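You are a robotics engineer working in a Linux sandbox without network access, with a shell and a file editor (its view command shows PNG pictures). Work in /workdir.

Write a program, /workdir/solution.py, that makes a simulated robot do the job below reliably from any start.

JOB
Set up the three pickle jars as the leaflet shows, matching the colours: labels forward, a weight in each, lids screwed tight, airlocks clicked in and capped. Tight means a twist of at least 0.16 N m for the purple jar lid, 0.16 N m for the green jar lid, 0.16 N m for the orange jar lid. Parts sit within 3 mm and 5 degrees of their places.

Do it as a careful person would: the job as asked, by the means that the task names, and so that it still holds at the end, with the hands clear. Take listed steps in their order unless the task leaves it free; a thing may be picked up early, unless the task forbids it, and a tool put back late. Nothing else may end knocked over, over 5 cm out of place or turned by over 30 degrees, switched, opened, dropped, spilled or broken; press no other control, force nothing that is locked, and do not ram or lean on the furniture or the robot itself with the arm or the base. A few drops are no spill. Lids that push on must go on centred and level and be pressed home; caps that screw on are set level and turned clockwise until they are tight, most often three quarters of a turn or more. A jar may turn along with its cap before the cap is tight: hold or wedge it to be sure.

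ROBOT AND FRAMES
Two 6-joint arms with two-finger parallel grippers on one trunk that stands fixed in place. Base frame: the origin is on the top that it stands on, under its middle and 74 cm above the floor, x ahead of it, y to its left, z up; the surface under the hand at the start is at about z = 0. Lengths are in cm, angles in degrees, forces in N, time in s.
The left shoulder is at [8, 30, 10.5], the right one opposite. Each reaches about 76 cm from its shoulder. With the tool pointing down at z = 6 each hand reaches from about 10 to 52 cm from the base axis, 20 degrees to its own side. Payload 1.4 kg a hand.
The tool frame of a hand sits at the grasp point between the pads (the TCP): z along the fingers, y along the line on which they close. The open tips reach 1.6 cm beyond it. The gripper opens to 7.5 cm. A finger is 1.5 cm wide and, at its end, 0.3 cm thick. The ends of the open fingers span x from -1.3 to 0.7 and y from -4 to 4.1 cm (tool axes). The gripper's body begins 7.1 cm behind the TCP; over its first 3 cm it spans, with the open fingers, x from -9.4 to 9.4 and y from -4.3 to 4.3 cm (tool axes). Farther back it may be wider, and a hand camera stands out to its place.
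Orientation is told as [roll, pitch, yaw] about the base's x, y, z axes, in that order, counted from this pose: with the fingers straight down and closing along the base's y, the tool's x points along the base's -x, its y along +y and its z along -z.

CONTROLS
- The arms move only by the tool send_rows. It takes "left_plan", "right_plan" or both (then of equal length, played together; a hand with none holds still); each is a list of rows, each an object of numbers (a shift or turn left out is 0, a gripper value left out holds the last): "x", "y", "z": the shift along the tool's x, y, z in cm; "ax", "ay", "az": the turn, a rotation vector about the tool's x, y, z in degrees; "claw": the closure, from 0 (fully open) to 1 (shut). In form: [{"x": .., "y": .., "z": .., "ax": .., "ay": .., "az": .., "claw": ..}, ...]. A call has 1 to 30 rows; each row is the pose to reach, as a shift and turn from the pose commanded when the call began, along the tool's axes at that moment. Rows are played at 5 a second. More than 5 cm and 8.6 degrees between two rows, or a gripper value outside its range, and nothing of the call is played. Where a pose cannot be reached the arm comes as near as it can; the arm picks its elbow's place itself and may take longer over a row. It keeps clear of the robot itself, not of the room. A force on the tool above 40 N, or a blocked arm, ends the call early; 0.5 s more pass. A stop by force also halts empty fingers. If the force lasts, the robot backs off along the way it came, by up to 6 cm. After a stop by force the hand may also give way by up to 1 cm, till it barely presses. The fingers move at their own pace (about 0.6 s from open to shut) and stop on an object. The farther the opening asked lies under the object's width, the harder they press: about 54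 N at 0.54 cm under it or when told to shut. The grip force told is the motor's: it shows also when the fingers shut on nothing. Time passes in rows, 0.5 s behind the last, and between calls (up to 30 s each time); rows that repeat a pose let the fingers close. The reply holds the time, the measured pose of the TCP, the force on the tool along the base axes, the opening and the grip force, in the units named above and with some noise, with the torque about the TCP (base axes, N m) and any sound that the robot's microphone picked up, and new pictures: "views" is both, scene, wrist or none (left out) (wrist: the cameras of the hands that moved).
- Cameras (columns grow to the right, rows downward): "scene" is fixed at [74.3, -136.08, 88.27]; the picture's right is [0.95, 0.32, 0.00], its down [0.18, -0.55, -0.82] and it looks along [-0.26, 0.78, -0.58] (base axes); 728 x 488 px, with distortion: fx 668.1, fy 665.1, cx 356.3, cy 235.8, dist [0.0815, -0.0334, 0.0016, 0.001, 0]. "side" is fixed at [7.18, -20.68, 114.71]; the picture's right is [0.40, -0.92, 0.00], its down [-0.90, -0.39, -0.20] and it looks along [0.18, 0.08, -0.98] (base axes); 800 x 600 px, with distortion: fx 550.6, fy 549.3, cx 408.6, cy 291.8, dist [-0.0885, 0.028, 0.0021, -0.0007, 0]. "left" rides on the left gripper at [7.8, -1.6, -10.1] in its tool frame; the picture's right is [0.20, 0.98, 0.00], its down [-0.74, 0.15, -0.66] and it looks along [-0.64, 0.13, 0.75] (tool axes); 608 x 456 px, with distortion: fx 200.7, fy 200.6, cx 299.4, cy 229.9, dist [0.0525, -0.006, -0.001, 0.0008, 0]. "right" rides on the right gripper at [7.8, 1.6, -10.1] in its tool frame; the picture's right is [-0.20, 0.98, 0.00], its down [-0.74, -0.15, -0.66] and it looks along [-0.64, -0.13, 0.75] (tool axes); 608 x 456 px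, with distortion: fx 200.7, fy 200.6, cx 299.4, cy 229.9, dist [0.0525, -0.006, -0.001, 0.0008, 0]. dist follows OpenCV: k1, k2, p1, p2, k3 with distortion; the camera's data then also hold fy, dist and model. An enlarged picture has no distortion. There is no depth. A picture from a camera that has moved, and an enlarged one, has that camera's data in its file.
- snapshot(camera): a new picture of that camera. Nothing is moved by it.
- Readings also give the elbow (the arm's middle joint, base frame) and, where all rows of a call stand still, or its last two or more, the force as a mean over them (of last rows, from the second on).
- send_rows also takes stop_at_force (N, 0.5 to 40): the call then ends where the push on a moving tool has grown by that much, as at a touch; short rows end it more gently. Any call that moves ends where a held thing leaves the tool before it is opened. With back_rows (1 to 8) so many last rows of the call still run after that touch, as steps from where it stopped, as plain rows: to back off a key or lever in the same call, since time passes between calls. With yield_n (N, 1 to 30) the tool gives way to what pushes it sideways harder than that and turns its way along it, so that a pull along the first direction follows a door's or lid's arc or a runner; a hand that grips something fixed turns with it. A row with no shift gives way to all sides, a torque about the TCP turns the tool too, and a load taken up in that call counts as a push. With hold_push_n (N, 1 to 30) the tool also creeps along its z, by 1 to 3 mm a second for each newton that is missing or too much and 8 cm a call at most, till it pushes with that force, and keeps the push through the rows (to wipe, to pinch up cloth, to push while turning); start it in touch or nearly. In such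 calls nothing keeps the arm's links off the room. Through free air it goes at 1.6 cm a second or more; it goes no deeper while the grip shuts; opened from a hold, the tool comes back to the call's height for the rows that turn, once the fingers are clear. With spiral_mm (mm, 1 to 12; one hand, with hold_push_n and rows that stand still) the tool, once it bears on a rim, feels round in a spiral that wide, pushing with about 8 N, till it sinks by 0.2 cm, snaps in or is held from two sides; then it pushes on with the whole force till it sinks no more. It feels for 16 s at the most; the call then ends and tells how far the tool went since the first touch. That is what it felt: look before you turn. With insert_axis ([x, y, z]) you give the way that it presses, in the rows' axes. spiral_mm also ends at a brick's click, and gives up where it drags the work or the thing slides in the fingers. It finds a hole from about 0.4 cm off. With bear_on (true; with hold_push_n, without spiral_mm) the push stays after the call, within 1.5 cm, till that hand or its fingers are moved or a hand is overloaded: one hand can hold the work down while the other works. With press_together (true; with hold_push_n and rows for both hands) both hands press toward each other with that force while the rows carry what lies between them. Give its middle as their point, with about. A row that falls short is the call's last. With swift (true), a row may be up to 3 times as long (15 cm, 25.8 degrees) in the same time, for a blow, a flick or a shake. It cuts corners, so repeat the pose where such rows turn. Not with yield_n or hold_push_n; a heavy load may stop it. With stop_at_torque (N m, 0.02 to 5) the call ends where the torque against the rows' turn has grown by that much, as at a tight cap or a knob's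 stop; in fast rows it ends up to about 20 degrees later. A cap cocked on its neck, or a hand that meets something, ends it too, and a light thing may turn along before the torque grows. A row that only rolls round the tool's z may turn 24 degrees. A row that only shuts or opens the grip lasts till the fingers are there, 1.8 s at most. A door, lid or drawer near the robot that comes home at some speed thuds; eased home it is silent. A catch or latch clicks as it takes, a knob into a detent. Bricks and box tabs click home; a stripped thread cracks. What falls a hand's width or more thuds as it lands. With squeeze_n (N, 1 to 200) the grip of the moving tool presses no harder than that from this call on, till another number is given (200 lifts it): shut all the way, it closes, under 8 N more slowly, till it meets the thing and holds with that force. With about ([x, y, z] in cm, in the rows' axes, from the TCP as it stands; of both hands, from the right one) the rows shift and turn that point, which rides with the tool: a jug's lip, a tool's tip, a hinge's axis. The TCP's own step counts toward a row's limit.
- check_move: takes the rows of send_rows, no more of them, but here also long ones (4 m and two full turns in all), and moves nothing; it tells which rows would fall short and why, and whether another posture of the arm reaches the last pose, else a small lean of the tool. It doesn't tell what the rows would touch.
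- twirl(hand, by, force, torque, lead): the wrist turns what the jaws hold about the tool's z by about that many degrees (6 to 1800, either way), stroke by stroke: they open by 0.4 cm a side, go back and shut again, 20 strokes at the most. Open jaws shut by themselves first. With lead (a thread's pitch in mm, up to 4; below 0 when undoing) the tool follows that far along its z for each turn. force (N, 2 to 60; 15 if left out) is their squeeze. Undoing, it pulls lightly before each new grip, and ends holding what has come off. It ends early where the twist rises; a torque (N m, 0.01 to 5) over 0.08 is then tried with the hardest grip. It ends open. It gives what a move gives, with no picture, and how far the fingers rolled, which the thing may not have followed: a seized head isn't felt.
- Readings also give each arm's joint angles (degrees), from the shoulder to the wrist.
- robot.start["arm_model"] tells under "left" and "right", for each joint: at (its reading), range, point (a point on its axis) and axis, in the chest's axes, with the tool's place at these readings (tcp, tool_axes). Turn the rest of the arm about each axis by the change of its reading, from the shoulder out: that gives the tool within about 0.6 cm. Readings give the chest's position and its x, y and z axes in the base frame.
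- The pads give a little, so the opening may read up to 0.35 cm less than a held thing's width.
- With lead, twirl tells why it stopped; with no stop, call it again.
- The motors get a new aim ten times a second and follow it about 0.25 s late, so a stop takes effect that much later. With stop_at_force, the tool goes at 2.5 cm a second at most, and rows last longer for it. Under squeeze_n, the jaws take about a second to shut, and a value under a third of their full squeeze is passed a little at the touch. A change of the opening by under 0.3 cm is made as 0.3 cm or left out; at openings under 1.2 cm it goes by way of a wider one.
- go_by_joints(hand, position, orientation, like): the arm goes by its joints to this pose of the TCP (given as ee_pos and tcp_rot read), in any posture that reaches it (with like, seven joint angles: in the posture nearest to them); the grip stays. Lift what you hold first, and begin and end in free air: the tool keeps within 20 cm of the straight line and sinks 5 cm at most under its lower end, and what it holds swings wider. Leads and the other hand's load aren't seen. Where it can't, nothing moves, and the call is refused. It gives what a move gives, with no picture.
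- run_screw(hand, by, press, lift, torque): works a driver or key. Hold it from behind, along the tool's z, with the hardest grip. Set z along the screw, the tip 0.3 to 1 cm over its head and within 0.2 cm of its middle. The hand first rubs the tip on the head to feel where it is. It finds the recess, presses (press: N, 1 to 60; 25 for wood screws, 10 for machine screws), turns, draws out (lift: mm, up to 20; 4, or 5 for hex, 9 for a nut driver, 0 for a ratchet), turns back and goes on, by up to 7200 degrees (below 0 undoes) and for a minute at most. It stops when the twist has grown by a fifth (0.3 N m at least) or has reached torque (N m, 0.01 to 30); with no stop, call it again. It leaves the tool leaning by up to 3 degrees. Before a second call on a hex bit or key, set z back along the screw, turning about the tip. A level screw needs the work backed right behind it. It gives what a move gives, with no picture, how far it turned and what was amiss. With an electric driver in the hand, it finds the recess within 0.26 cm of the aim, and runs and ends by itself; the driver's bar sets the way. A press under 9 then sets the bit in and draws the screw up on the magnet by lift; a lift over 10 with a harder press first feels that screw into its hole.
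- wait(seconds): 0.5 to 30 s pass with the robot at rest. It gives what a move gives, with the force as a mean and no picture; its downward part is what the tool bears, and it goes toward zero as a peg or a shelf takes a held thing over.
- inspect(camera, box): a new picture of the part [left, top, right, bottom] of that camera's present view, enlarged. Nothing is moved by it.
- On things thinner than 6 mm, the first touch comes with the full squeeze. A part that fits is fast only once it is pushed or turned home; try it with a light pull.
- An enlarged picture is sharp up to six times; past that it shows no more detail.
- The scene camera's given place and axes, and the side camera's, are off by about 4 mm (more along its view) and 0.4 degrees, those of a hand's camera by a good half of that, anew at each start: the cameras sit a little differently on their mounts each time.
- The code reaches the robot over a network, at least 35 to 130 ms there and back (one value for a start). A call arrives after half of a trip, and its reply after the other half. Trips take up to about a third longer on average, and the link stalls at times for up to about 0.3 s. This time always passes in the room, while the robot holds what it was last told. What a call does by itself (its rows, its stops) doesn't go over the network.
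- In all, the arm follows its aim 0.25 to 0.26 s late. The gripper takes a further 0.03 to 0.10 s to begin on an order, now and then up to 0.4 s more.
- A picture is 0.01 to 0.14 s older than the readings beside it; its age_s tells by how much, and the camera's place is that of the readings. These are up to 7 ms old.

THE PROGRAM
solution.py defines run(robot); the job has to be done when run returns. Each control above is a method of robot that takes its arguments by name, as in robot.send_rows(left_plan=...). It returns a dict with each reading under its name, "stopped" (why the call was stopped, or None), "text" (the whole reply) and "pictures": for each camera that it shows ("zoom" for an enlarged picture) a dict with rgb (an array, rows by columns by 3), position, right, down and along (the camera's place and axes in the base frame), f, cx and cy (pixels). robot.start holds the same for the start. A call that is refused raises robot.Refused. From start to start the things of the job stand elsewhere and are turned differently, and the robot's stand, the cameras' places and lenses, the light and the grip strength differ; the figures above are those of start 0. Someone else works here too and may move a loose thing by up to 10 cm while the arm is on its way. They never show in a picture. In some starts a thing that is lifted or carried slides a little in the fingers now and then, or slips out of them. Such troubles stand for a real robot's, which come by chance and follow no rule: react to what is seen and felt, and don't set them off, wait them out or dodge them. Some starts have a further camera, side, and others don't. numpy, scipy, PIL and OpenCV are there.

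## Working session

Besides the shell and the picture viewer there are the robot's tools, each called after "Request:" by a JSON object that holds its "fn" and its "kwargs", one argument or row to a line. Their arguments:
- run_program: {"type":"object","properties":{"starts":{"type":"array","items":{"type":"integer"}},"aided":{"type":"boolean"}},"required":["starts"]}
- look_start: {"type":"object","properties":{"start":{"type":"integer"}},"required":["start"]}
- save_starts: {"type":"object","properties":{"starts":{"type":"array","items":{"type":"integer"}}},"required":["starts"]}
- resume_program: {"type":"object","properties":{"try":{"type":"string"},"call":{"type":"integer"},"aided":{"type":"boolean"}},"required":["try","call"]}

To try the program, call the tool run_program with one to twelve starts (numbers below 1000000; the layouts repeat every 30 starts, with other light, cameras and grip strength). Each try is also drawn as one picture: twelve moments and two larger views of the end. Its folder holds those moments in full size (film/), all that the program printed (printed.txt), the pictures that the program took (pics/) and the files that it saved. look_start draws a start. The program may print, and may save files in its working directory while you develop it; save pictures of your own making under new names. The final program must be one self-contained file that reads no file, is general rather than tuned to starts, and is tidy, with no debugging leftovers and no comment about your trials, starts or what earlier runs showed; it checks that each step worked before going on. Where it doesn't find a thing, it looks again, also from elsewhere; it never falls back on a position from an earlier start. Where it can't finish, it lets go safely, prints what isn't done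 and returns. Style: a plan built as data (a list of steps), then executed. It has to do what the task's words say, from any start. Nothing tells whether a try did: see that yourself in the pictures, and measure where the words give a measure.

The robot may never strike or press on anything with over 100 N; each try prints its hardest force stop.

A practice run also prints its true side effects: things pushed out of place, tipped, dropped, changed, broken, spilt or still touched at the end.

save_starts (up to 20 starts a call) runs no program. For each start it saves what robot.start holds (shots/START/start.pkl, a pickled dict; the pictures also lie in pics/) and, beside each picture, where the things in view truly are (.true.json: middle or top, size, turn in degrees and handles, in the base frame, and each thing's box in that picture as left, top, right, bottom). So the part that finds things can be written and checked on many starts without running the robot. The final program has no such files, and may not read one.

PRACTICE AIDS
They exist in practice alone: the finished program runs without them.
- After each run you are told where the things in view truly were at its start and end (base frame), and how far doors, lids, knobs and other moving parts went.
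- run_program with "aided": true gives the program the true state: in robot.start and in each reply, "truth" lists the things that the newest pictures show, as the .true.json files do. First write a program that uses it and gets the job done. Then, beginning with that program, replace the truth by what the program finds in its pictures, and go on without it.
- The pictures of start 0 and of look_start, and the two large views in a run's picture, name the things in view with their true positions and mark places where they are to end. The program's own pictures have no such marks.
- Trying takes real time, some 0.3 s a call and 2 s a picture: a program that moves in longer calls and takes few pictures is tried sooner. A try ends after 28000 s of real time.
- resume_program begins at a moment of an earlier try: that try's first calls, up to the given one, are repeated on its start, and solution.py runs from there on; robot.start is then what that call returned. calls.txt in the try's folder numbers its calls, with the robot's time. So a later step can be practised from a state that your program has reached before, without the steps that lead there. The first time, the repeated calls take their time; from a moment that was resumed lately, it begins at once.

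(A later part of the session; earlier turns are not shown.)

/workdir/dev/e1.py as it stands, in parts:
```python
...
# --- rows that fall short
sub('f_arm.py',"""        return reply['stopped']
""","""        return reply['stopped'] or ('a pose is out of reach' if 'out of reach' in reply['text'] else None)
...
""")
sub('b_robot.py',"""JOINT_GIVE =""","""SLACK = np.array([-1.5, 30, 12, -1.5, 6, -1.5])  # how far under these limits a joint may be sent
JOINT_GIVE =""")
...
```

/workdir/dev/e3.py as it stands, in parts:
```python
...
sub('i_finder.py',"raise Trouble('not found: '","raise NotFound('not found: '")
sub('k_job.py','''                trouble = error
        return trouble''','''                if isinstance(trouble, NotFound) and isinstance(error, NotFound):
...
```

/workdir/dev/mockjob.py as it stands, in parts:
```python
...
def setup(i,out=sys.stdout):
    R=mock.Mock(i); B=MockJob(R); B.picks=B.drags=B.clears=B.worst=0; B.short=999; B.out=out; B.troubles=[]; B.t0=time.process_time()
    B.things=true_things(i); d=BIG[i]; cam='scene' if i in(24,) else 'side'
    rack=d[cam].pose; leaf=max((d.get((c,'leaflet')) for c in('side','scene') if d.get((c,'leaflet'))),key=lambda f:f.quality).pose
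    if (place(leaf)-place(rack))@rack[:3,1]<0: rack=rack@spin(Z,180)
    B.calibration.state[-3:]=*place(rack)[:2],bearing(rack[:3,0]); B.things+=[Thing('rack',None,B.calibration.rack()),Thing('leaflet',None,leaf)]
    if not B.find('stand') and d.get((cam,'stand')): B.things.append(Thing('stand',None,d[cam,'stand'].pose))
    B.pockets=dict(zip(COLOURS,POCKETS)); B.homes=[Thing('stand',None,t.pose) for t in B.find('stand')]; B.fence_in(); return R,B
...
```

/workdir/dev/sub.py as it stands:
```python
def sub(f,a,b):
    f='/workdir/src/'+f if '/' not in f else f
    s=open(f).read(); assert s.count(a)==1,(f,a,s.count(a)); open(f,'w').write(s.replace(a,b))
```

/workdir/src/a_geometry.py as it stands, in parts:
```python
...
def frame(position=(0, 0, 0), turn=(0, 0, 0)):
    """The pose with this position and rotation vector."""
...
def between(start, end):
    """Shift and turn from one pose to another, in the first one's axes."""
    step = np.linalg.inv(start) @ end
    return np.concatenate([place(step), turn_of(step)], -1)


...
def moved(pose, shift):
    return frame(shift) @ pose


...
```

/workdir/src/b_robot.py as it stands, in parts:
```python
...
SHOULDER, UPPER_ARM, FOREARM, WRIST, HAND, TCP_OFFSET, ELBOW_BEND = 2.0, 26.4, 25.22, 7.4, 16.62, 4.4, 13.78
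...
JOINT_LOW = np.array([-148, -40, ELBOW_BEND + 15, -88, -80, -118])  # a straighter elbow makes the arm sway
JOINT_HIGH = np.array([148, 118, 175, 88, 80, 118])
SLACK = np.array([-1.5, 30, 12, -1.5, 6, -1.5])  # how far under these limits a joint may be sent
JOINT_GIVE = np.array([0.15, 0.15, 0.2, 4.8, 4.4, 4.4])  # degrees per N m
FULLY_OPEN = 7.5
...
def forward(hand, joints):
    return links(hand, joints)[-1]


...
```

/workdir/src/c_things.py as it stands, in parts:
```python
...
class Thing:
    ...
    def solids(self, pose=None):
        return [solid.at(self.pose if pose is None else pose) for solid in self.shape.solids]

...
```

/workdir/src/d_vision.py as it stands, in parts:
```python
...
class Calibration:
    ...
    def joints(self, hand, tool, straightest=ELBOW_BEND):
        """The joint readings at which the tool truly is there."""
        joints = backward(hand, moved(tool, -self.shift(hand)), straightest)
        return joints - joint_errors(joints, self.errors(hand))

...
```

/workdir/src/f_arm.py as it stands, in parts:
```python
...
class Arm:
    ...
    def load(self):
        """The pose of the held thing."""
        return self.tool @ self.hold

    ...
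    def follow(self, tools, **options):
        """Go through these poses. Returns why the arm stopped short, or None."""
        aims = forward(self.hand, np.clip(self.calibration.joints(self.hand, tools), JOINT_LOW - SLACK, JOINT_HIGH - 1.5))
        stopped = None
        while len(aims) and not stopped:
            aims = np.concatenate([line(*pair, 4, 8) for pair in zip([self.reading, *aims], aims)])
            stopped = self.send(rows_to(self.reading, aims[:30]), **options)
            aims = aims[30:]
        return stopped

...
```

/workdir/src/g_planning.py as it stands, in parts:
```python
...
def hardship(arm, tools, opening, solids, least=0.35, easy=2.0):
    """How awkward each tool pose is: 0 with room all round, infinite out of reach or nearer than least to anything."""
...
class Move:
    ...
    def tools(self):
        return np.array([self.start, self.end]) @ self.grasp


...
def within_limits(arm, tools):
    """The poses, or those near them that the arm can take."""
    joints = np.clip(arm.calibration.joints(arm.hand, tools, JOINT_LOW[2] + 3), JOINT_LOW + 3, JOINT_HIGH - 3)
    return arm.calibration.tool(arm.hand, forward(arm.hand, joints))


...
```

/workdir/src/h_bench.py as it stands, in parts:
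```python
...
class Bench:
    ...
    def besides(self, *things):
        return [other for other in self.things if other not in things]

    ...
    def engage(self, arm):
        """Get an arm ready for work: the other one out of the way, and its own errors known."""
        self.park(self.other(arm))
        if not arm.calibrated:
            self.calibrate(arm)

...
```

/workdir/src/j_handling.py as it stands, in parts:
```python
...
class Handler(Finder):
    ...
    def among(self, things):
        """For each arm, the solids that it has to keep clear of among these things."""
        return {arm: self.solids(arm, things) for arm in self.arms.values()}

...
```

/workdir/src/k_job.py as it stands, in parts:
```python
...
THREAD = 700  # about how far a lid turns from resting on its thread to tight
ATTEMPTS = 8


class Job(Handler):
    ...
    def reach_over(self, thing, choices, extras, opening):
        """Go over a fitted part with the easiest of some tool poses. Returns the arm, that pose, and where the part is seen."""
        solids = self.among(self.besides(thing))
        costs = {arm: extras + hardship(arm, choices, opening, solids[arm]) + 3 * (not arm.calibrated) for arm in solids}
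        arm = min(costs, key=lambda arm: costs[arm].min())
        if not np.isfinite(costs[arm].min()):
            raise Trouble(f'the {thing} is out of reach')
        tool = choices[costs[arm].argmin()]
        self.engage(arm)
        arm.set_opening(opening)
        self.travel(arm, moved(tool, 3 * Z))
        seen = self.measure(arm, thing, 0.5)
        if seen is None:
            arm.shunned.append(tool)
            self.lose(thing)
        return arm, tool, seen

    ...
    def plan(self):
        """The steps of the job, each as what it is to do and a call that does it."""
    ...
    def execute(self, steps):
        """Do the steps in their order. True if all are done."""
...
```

View /tmp/m2.jpg

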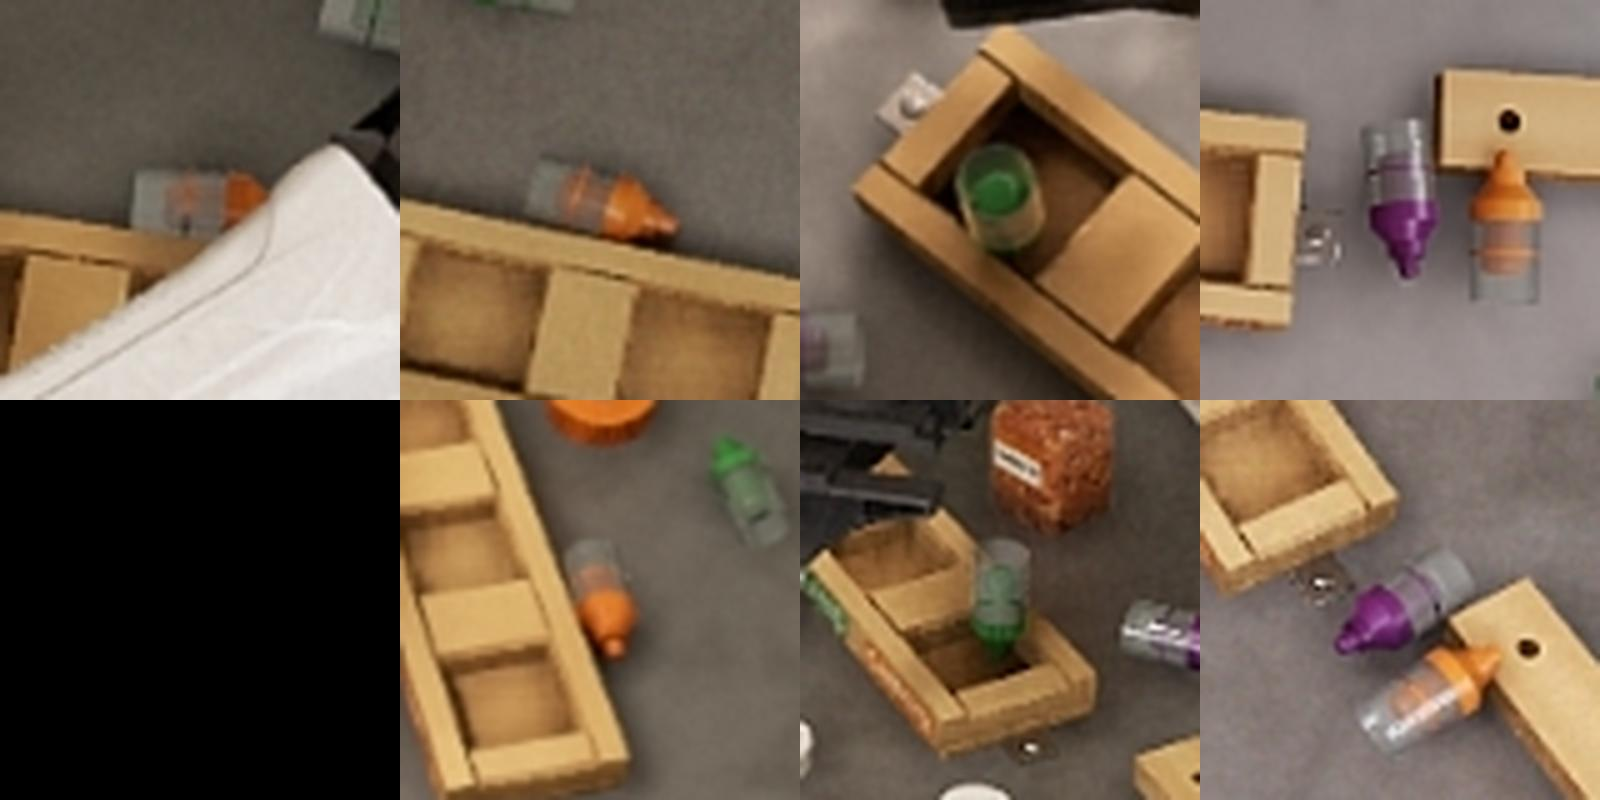

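```bash
cd /workdir/dev; python - <<'E'
import pickle
y=pickle.load(open('yaws.pkl','rb')); y.pop((5,'orange airlock')); pickle.dump(y,open('yaws.pkl','wb'))
E
time OMP_NUM_THREADS=1 python mockjob.py
```

```text
1 ok missing 0 calls 368 rows 2739 cpu 25 picks 21 drags 2 clears 0 worst 9.8 stroke 125 left True []
0 ok missing 0 calls 369 rows 2696 cpu 37 picks 20 drags 6 clears 1 worst 15.7 stroke 125 left False []
2 ok missing 0 calls 337 rows 2474 cpu 30 picks 18 drags 4 clears 0 worst 12.8 stroke 125 left False []
3 ok missing 0 calls 351 rows 2485 cpu 35 picks 21 drags 2 clears 0 worst 12.4 stroke 125 left False []
4 ok missing 0 calls 348 rows 2468 cpu 22 picks 20 drags 3 clears 0 worst 7.5 stroke 125 left False []
5 ok missing 0 calls 348 rows 2499 cpu 26 picks 20 drags 2 clears 0 worst 13.4 stroke 125 left False ['the right arm did not get there: None']
7 ok missing 0 calls 286 rows 2016 cpu 10 picks 16 drags 0 clears 0 worst 7.3 stroke 125 left False []
6 ok missing 0 calls 362 rows 2673 cpu 34 picks 21 drags 3 clears 0 worst 12.1 stroke 125 left False []
8 ok missing 0 calls 329 rows 2438 cpu 20 picks 19 drags 0 clears 0 worst 13.7 stroke 125 left True []
9 ok missing 0 calls 387 rows 2873 cpu 27 picks 22 drags 5 clears 1 worst 14.2 stroke 125 left False []
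10 ok missing 0 calls 299 rows 2141 cpu 12 picks 17 drags 0 clears 0 worst 7.0 stroke 125 left False []
11 FAIL missing 0 calls 342 rows 2601 cpu 15 picks 16 drags 2 clears 0 worst 22.8 stroke 100 left True ['the right arm did not get there: None', 'the right arm did not get there: None', 'the right arm did not get there: None']
12 ok missing 0 calls 321 rows 2303 cpu 16 picks 18 drags 2 clears 0 worst 7.5 stroke 125 left False []
13 ok missing 0 calls 338 rows 2444 cpu 24 picks 20 drags 1 clears 0 worst 9.6 stroke 125 left False []
14 ok missing 0 calls 323 rows 2434 cpu 32 picks 18 drags 0 clears 0 worst 14.6 stroke 125 left True []
15 ok missing 0 calls 334 rows 2358 cpu 27 picks 19 drags 3 clears 1 worst 7.5 stroke 125 left False []
16 ok missing 0 calls 337 rows 2491 cpu 25 picks 19 drags 3 clears 0 worst 12.0 stroke 125 left False []
17 ok missing 0 calls 341 rows 2478 cpu 21 picks 19 drags 2 clears 0 worst 14.4 stroke 125 left True []
18 ok missing 0 calls 319 rows 2246 cpu 19 picks 19 drags 0 clears 0 worst 13.6 stroke 125 left False []
19 ok missing 0 calls 330 rows 2372 cpu 27 picks 20 drags 0 clears 0 worst 14.2 stroke 125 left False []
20 ok missing 0 calls 379 rows 2743 cpu 34 picks 22 drags 3 clears 1 worst 11.2 stroke 125 left True []
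21 ok missing 0 calls 327 rows 2379 cpu 25 picks 19 drags 1 clears 0 worst 8.3 stroke 125 left False []
22 ok missing 0 calls 337 rows 2424 cpu 23 picks 20 drags 0 clears 0 worst 13.6 stroke 125 left True []
23 ok missing 0 calls 331 rows 2407 cpu 31 picks 19 drags 2 clears 0 worst 11.6 stroke 125 left False []
24 ok missing 0 calls 317 rows 2191 cpu 23 picks 18 drags 1 clears 0 worst 14.0 stroke 125 left False []
26 ok missing 0 calls 303 rows 2198 cpu 14 picks 17 drags 0 clears 0 worst 9.1 stroke 125 left True []
25 ok missing 0 calls 361 rows 2640 cpu 31 picks 21 drags 3 clears 0 worst 11.7 stroke 125 left False []
27 ok missing 0 calls 320 rows 2402 cpu 22 picks 19 drags 0 clears 0 worst 9.5 stroke 125 left False []
28 ok missing 0 calls 374 rows 2685 cpu 19 picks 22 drags 3 clears 1 worst 9.5 stroke 125 left False []
29 ok missing 0 calls 306 rows 2140 cpu 15 picks 18 drags 0 clears 0 worst 9.1 stroke 125 left False []
real	6m33.417s
user	12m0.172s
sys	0m4.935s
```

```bash
cd /workdir/dev; grep -B4 -A3 '!!' /tmp/mock5.txt | head -20; grep -B3 '!!' /tmp/mock11.txt | head -24; cat > t6.py <<'E'
from mockjob import *
i=int(sys.argv[1])
ot=Bench.travel
def travel(s,arm,goal):
    st=arm.joints
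    try: ot(s,arm,goal)
    except Trouble as e:
        print('FAIL',e,'start',st,'now',arm.joints,'goal',arm.calibration.joints(arm.hand,goal),between(arm.tool,goal)); import traceback; traceback.print_stack(limit=4); raise SystemExit
Bench.travel=travel
R,B=setup(i,open('/dev/null','w')); B.engage(B.arms['right']); B.execute(B.plan())
E
(python t6.py 5 & python t6.py 11; wait) 2>&1 | cut -c1-250
```

```text
   pick purple lid right cost 3.0 final [24.5 16.5  1.2] -> [ 37.31 -12.81  10.7 ] tilts [20. 20.]
   stroke right 125 tilt 20
click_airlock ('orange',) calls 257 cpu 23
   pick orange airlock right cost 3.2 final [ 28.   -20.     1.48] -> [ 51.6 -26.8  11.7] tilts [22. 68.]
   !! the right arm did not get there: None
click_airlock ('green',) calls 276 cpu 23
   pick green airlock right cost 4.9 final [ 59.8 -13.3   1.5] -> [ 44.45 -19.8   11.7 ] tilts [29.56 61.  ]
click_airlock ('purple',) calls 292 cpu 24
screw_lid ('purple',) calls 182 cpu 10
   pick purple lid right cost 4.5 final [ 51.6 -14.8   1.2] -> [54.86 -1.79 10.7 ] tilts [40. 40.]
   stroke right 105 tilt 45
   !! the right arm did not get there: None
--
screw_lid ('green',) calls 221 cpu 10
   pick green lid right cost 4.2 final [ 64.  -16.    1.2] -> [44.86 -1.83 10.7 ] tilts [35. 35.]
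   stroke right 105 tilt 20
   !! the right arm did not get there: None
   stroke right 100 tilt 20
   !! the right arm did not get there: None
--
   stroke left 125 tilt 20
click_airlock ('purple',) calls 293 cpu 12
   pick purple airlock right cost 3.9 final [16.6 11.1  1.5] -> [54.86 -1.79 11.7 ] tilts [ 6.08 89.  ]
   !! the right arm did not get there: None
   !! the right arm did not get there: None
   !! the right arm did not get there: None
   !! the right arm did not get there: None
   !! the right arm did not get there: None
   !! the right arm did not get there: None
   !! the right arm did not get there: None
   !! the right arm did not get there: None
  File "/workdir/dev/jars.py", line 2247, in attempt
    return action()
  File "/workdir/dev/mockjob.py", line 40, in act
    try: return action()
  File "/workdir/dev/jars.py", line 2157, in screw_lid
    self.travel(arm, moved(tools[0], 3 * Z))
  File "/workdir/dev/t6.py", line 8, in travel
    print('FAIL',e,'start',st,'now',arm.joints,'goal',arm.calibration.joints(arm.hand,goal),between(arm.tool,goal)); import traceback; traceback.print_stack(limit=4); raise SystemExit
FAIL the right arm did not get there: None start [30.   40.25 51.41 48.35 -0.   -0.  ] now [ 21.9   60.56  16.97  77.61 -36.94 -48.67] goal [ 21.92  60.65  13.78  77.71 -36.89 -48.63] [-1.65 -0.75 -0.99  1.82 -1.55 -1.77]
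  File "/workdir/dev/mockjob.py", line 40, in act
    try: return action()
  File "/workdir/dev/jars.py", line 2185, in click_airlock
    arm, tool, seen = self.reach_over(airlock, choices, np.abs(tilts - 15) / 15, OPENING['airlock'])
  File "/workdir/dev/jars.py", line 2128, in reach_over
    self.travel(arm, moved(tool, 3 * Z))
  File "/workdir/dev/t6.py", line 8, in travel
    print('FAIL',e,'start',st,'now',arm.joints,'goal',arm.calibration.joints(arm.hand,goal),between(arm.tool,goal)); import traceback; traceback.print_stack(limit=4); raise SystemExit
FAIL the right arm did not get there: None start [  3.26  -6.24 118.95  -0.69  -2.17  -0.88] now [ 4.2  48.74 18.3  85.68  1.46  4.  ] goal [ 4.19 49.5  13.78 96.77  1.43  3.94] [ 3.2  -0.28 -2.06  0.48  7.3  -0.24]
```

```bash
cd /workdir/dev; cat > e4.py <<'E'
from sub import sub
sub('f_arm.py',"""        aims = forward(self.hand, np.clip(self.calibration.joints(self.hand, tools), JOINT_LOW - SLACK, JOINT_HIGH - 1.5))
""","""        joints = self.calibration.joints(self.hand, tools, ELBOW_BEND + 8)
        aims = forward(self.hand, np.clip(joints, 1.5 - JOINT_HIGH, JOINT_HIGH - 1.5))
""")
sub('b_robot.py',"""SLACK = np.array([-1.5, 30, 12, -1.5, 6, -1.5])  # how far under these limits a joint may be sent
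""","")
sub('k_job.py',"""        solids = self.among(self.besides(thing))
        costs = {arm: extras + hardship(arm, choices, opening, solids[arm]) + 3 * (not arm.calibrated) for arm in solids}
        arm = min(costs, key=lambda arm: costs[arm].min())
""","""        solids, both = self.among(self.besides(thing)), np.stack([choices, choices @ BACKED_OFF], 1)
        costs = {arm: extras + hardship(arm, both, opening, solids[arm]) @ [1, 0.3] + 3 * (not arm.calibrated) for arm in solids}
        arm = min(costs, key=lambda arm: costs[arm].min())
""")
sub('k_job.py',"self.travel(arm, moved(tool, 3 * Z))","self.travel(arm, tool @ BACKED_OFF)")
sub('k_job.py',"self.travel(arm, moved(tools[0], 3 * Z))","self.travel(arm, within_limits(arm, tools[0] @ BACKED_OFF))")
sub('k_job.py',"ATTEMPTS = 8\n","ATTEMPTS = 8\nBACKED_OFF = frame(-3.5 * Z)\n")
E
python e4.py; ./build.sh; OMP_NUM_THREADS=1 python mockjob.py 5 11 0 8
```

```text
11 ok missing 0 calls 396 rows 3071 cpu 15 picks 22 drags 2 clears 0 worst 22.8 stroke 105 left True []
5 ok missing 0 calls 344 rows 2480 cpu 25 picks 20 drags 2 clears 0 worst 13.4 stroke 125 left False []
8 ok missing 0 calls 329 rows 2432 cpu 20 picks 19 drags 0 clears 0 worst 13.7 stroke 125 left True []
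0 ok missing 0 calls 369 rows 2687 cpu 37 picks 20 drags 6 clears 1 worst 15.7 stroke 125 left False []
```

```bash
cd /workdir && cat solution.py && cat dev/build.sh && wc -l src/*.py && cat dev/full.py
```

```text
import sys; sys.path.insert(0,'/workdir/dev')
import full
def run(robot): full.run(robot)
#!/bin/bash
cd /workdir/src; cat [a-z]_*.py > /workdir/dev/jars.py
   176 src/a_geometry.py
   110 src/b_robot.py
   107 src/c_things.py
   294 src/d_vision.py
   165 src/e_finding.py
   183 src/f_arm.py
   308 src/g_planning.py
   191 src/h_bench.py
   272 src/i_finder.py
   203 src/j_handling.py
   268 src/k_job.py
  2277 total
"""Runs the built program with logging; the truth (aided) is used for the log only."""
from harness import *
import jars
from jars import *
def pack(view):
    v=View.__new__(View); v.__dict__.update(view.__dict__)
    v.image=cv2.imencode('.png',np.clip(view.image,0,255).round().astype(np.uint8))[1]; return v
def unpack(v):
    v.image=cv2.imdecode(v.image,1).astype(np.float32); return v
def instrument(P):
    os.makedirs('fits',exist_ok=True); rec=[]; of=jars.fit
    def fit(view,thing,*a,**k):
        f=of(view,thing,*a,**k); rec.append((view,thing,f,a)); return f
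    jars.fit=fit
    def note(tag,view,thing,f,start,ok,extra=''):
        t=P.true(thing) if thing.kind in NAMES_KINDS else None
        mid=place(f.pose)+f.pose[:3,2]*{'jar':4.7,'weight':1.225}.get(thing.kind,thing.shape.middle)
        P.say(f'  {tag}',thing,'ok' if ok else 'NO','q %.2f vis %.2f'%(f.quality,f.in_sight),np.array(f.by_piece) if tag=='identify' else '','moved',between(start,f.pose).round(1),'at',mid,'lean %.1f'%lean(f.pose),*(['err',mid-t['centre'],'tilt',t['tilt'],'yaw',t['yaw'],'%.0f'%bearing(f.pose[:3,2 if thing.kind=='airlock' else 0])] if t else []),extra)
        im=dbg.draw(view,thing,start,k=1,col=(255,0,0)); im=dbg.draw(view,thing,f.pose,im,k=1)
        fn=f'fits/{P.n:04d}_{tag}_{thing.kind}'; Image.fromarray(im).save(fn+'.jpg',quality=85)
        pickle.dump((pack(view),thing,start,f,t),open(fn+'.pkl','wb'))
    def wrap(cls,name,getthing):
        f0=getattr(cls,name)
        def g(s,*a,**k):
            rec.clear(); th=getthing(s,*a); start=None if th is None else (a[0].load if name=='measure_held' else th.pose).copy()
            r=f0(s,*a,**k)
            if name=='identify':
                for kind in PARTS:
                    c=[x for x in rec if x[1].kind==kind]
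                    if c:
                        b=best_of(x[2] for x in c); view,thing,_,aa=next(x for x in c if x[2] is b); thing=Thing(kind,thing.colour,b.pose)
                        note(name,view,thing,b,aa[0],r[0] is not None and r[0].kind==kind,'merit %.2f'%r[1])
            elif rec:
                b=best_of(x[2] for x in rec); note(name,rec[0][0],th,b,start,r is not None and r is not False,getattr(a[0],'name',getattr(a[0],'hand',''))+(f' labels {np.round(th.labels,1)}' if th.kind=='jar' else ''))
            return r
        setattr(cls,name,g)
    wrap(Job,'measure',lambda s,eye,th,*a:th); wrap(Job,'measure_held',lambda s,arm:arm.held); wrap(Job,'sight_rack',lambda s,arm:s.find('rack')[0]); wrap(Job,'identify',lambda s,*a:None)
    trace(P,Job,['survey','search','lay_out','pick','put_down','drag','clear_for','read_rack','check_stand','get_at','put_in','screw_lid','click_airlock','put_stand_back','calibrate','recover','set_aside','lose','clear_hands'])
    osk=Job.sink
    def sink(s,arm,seat):
        r=osk(s,arm,seat); P.say('SINK',arm.held,r,place(arm.load)-place(seat)-SETTING[arm.held.kind][2]*Z); return r
    Job.sink=sink
    oa=Job.attempt
    def attempt(s,action):
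        def act():
            try: return action()
            except (Trouble,P.Refused) as e: P.troubles.append(f'{P.n}: {e}'); raise
        s.step=getattr(s,'step',-3)+1; checkpoint(P,s,f'{s.step:02d}_{P.n}') if s.step>=0 else None
        P.say('cpu %.0f'%time.process_time()); return oa(s,act)
    Job.attempt=attempt; P.troubles=[]
    os_=Job.search
    def search(s):
        os_(s)
        for th in s.things:
            c=[t for t in P.all if NAMES.get(t['name'])==(th.kind,th.colour)]
            if c and th.kind!='leaflet':
                t=min(c,key=lambda t:norm(np.array(t['centre'])-th.middle)); e=norm((th.middle-t['centre'])[:2])
                if e>1.6: P.say('BAD',th,th.middle,t); P.troubles.append(f'{P.n}: BAD {th} {e:.1f}')
    Job.search=search
NAMES_KINDS=(*PARTS,'stand')
def finish(P):
    print('calls',P.n,'t',P.last_t,'cpu %.0f'%time.process_time(),'MB',__import__('resource').getrusage(0).ru_maxrss//1024,*P.troubles[:14],sep=' | ')
def run(robot,no_side=False):
    if no_side: robot.start['pictures'].pop('side',None)
    P=Proxy(robot); instrument(P); oi=Job.__init__
    def init(s,r): oi(s,r); P.B=s
    Job.__init__=init
    try: jars.run(P)
    except Capped: print('CAPPED')
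    finally: finish(P)
def resume(robot,path,upto=None):
    P,B,_=restore(robot,path); instrument(P); k=B.step; B.step-=1
    try: B.execute(B.plan()[k:upto])
    finally: finish(P)
```

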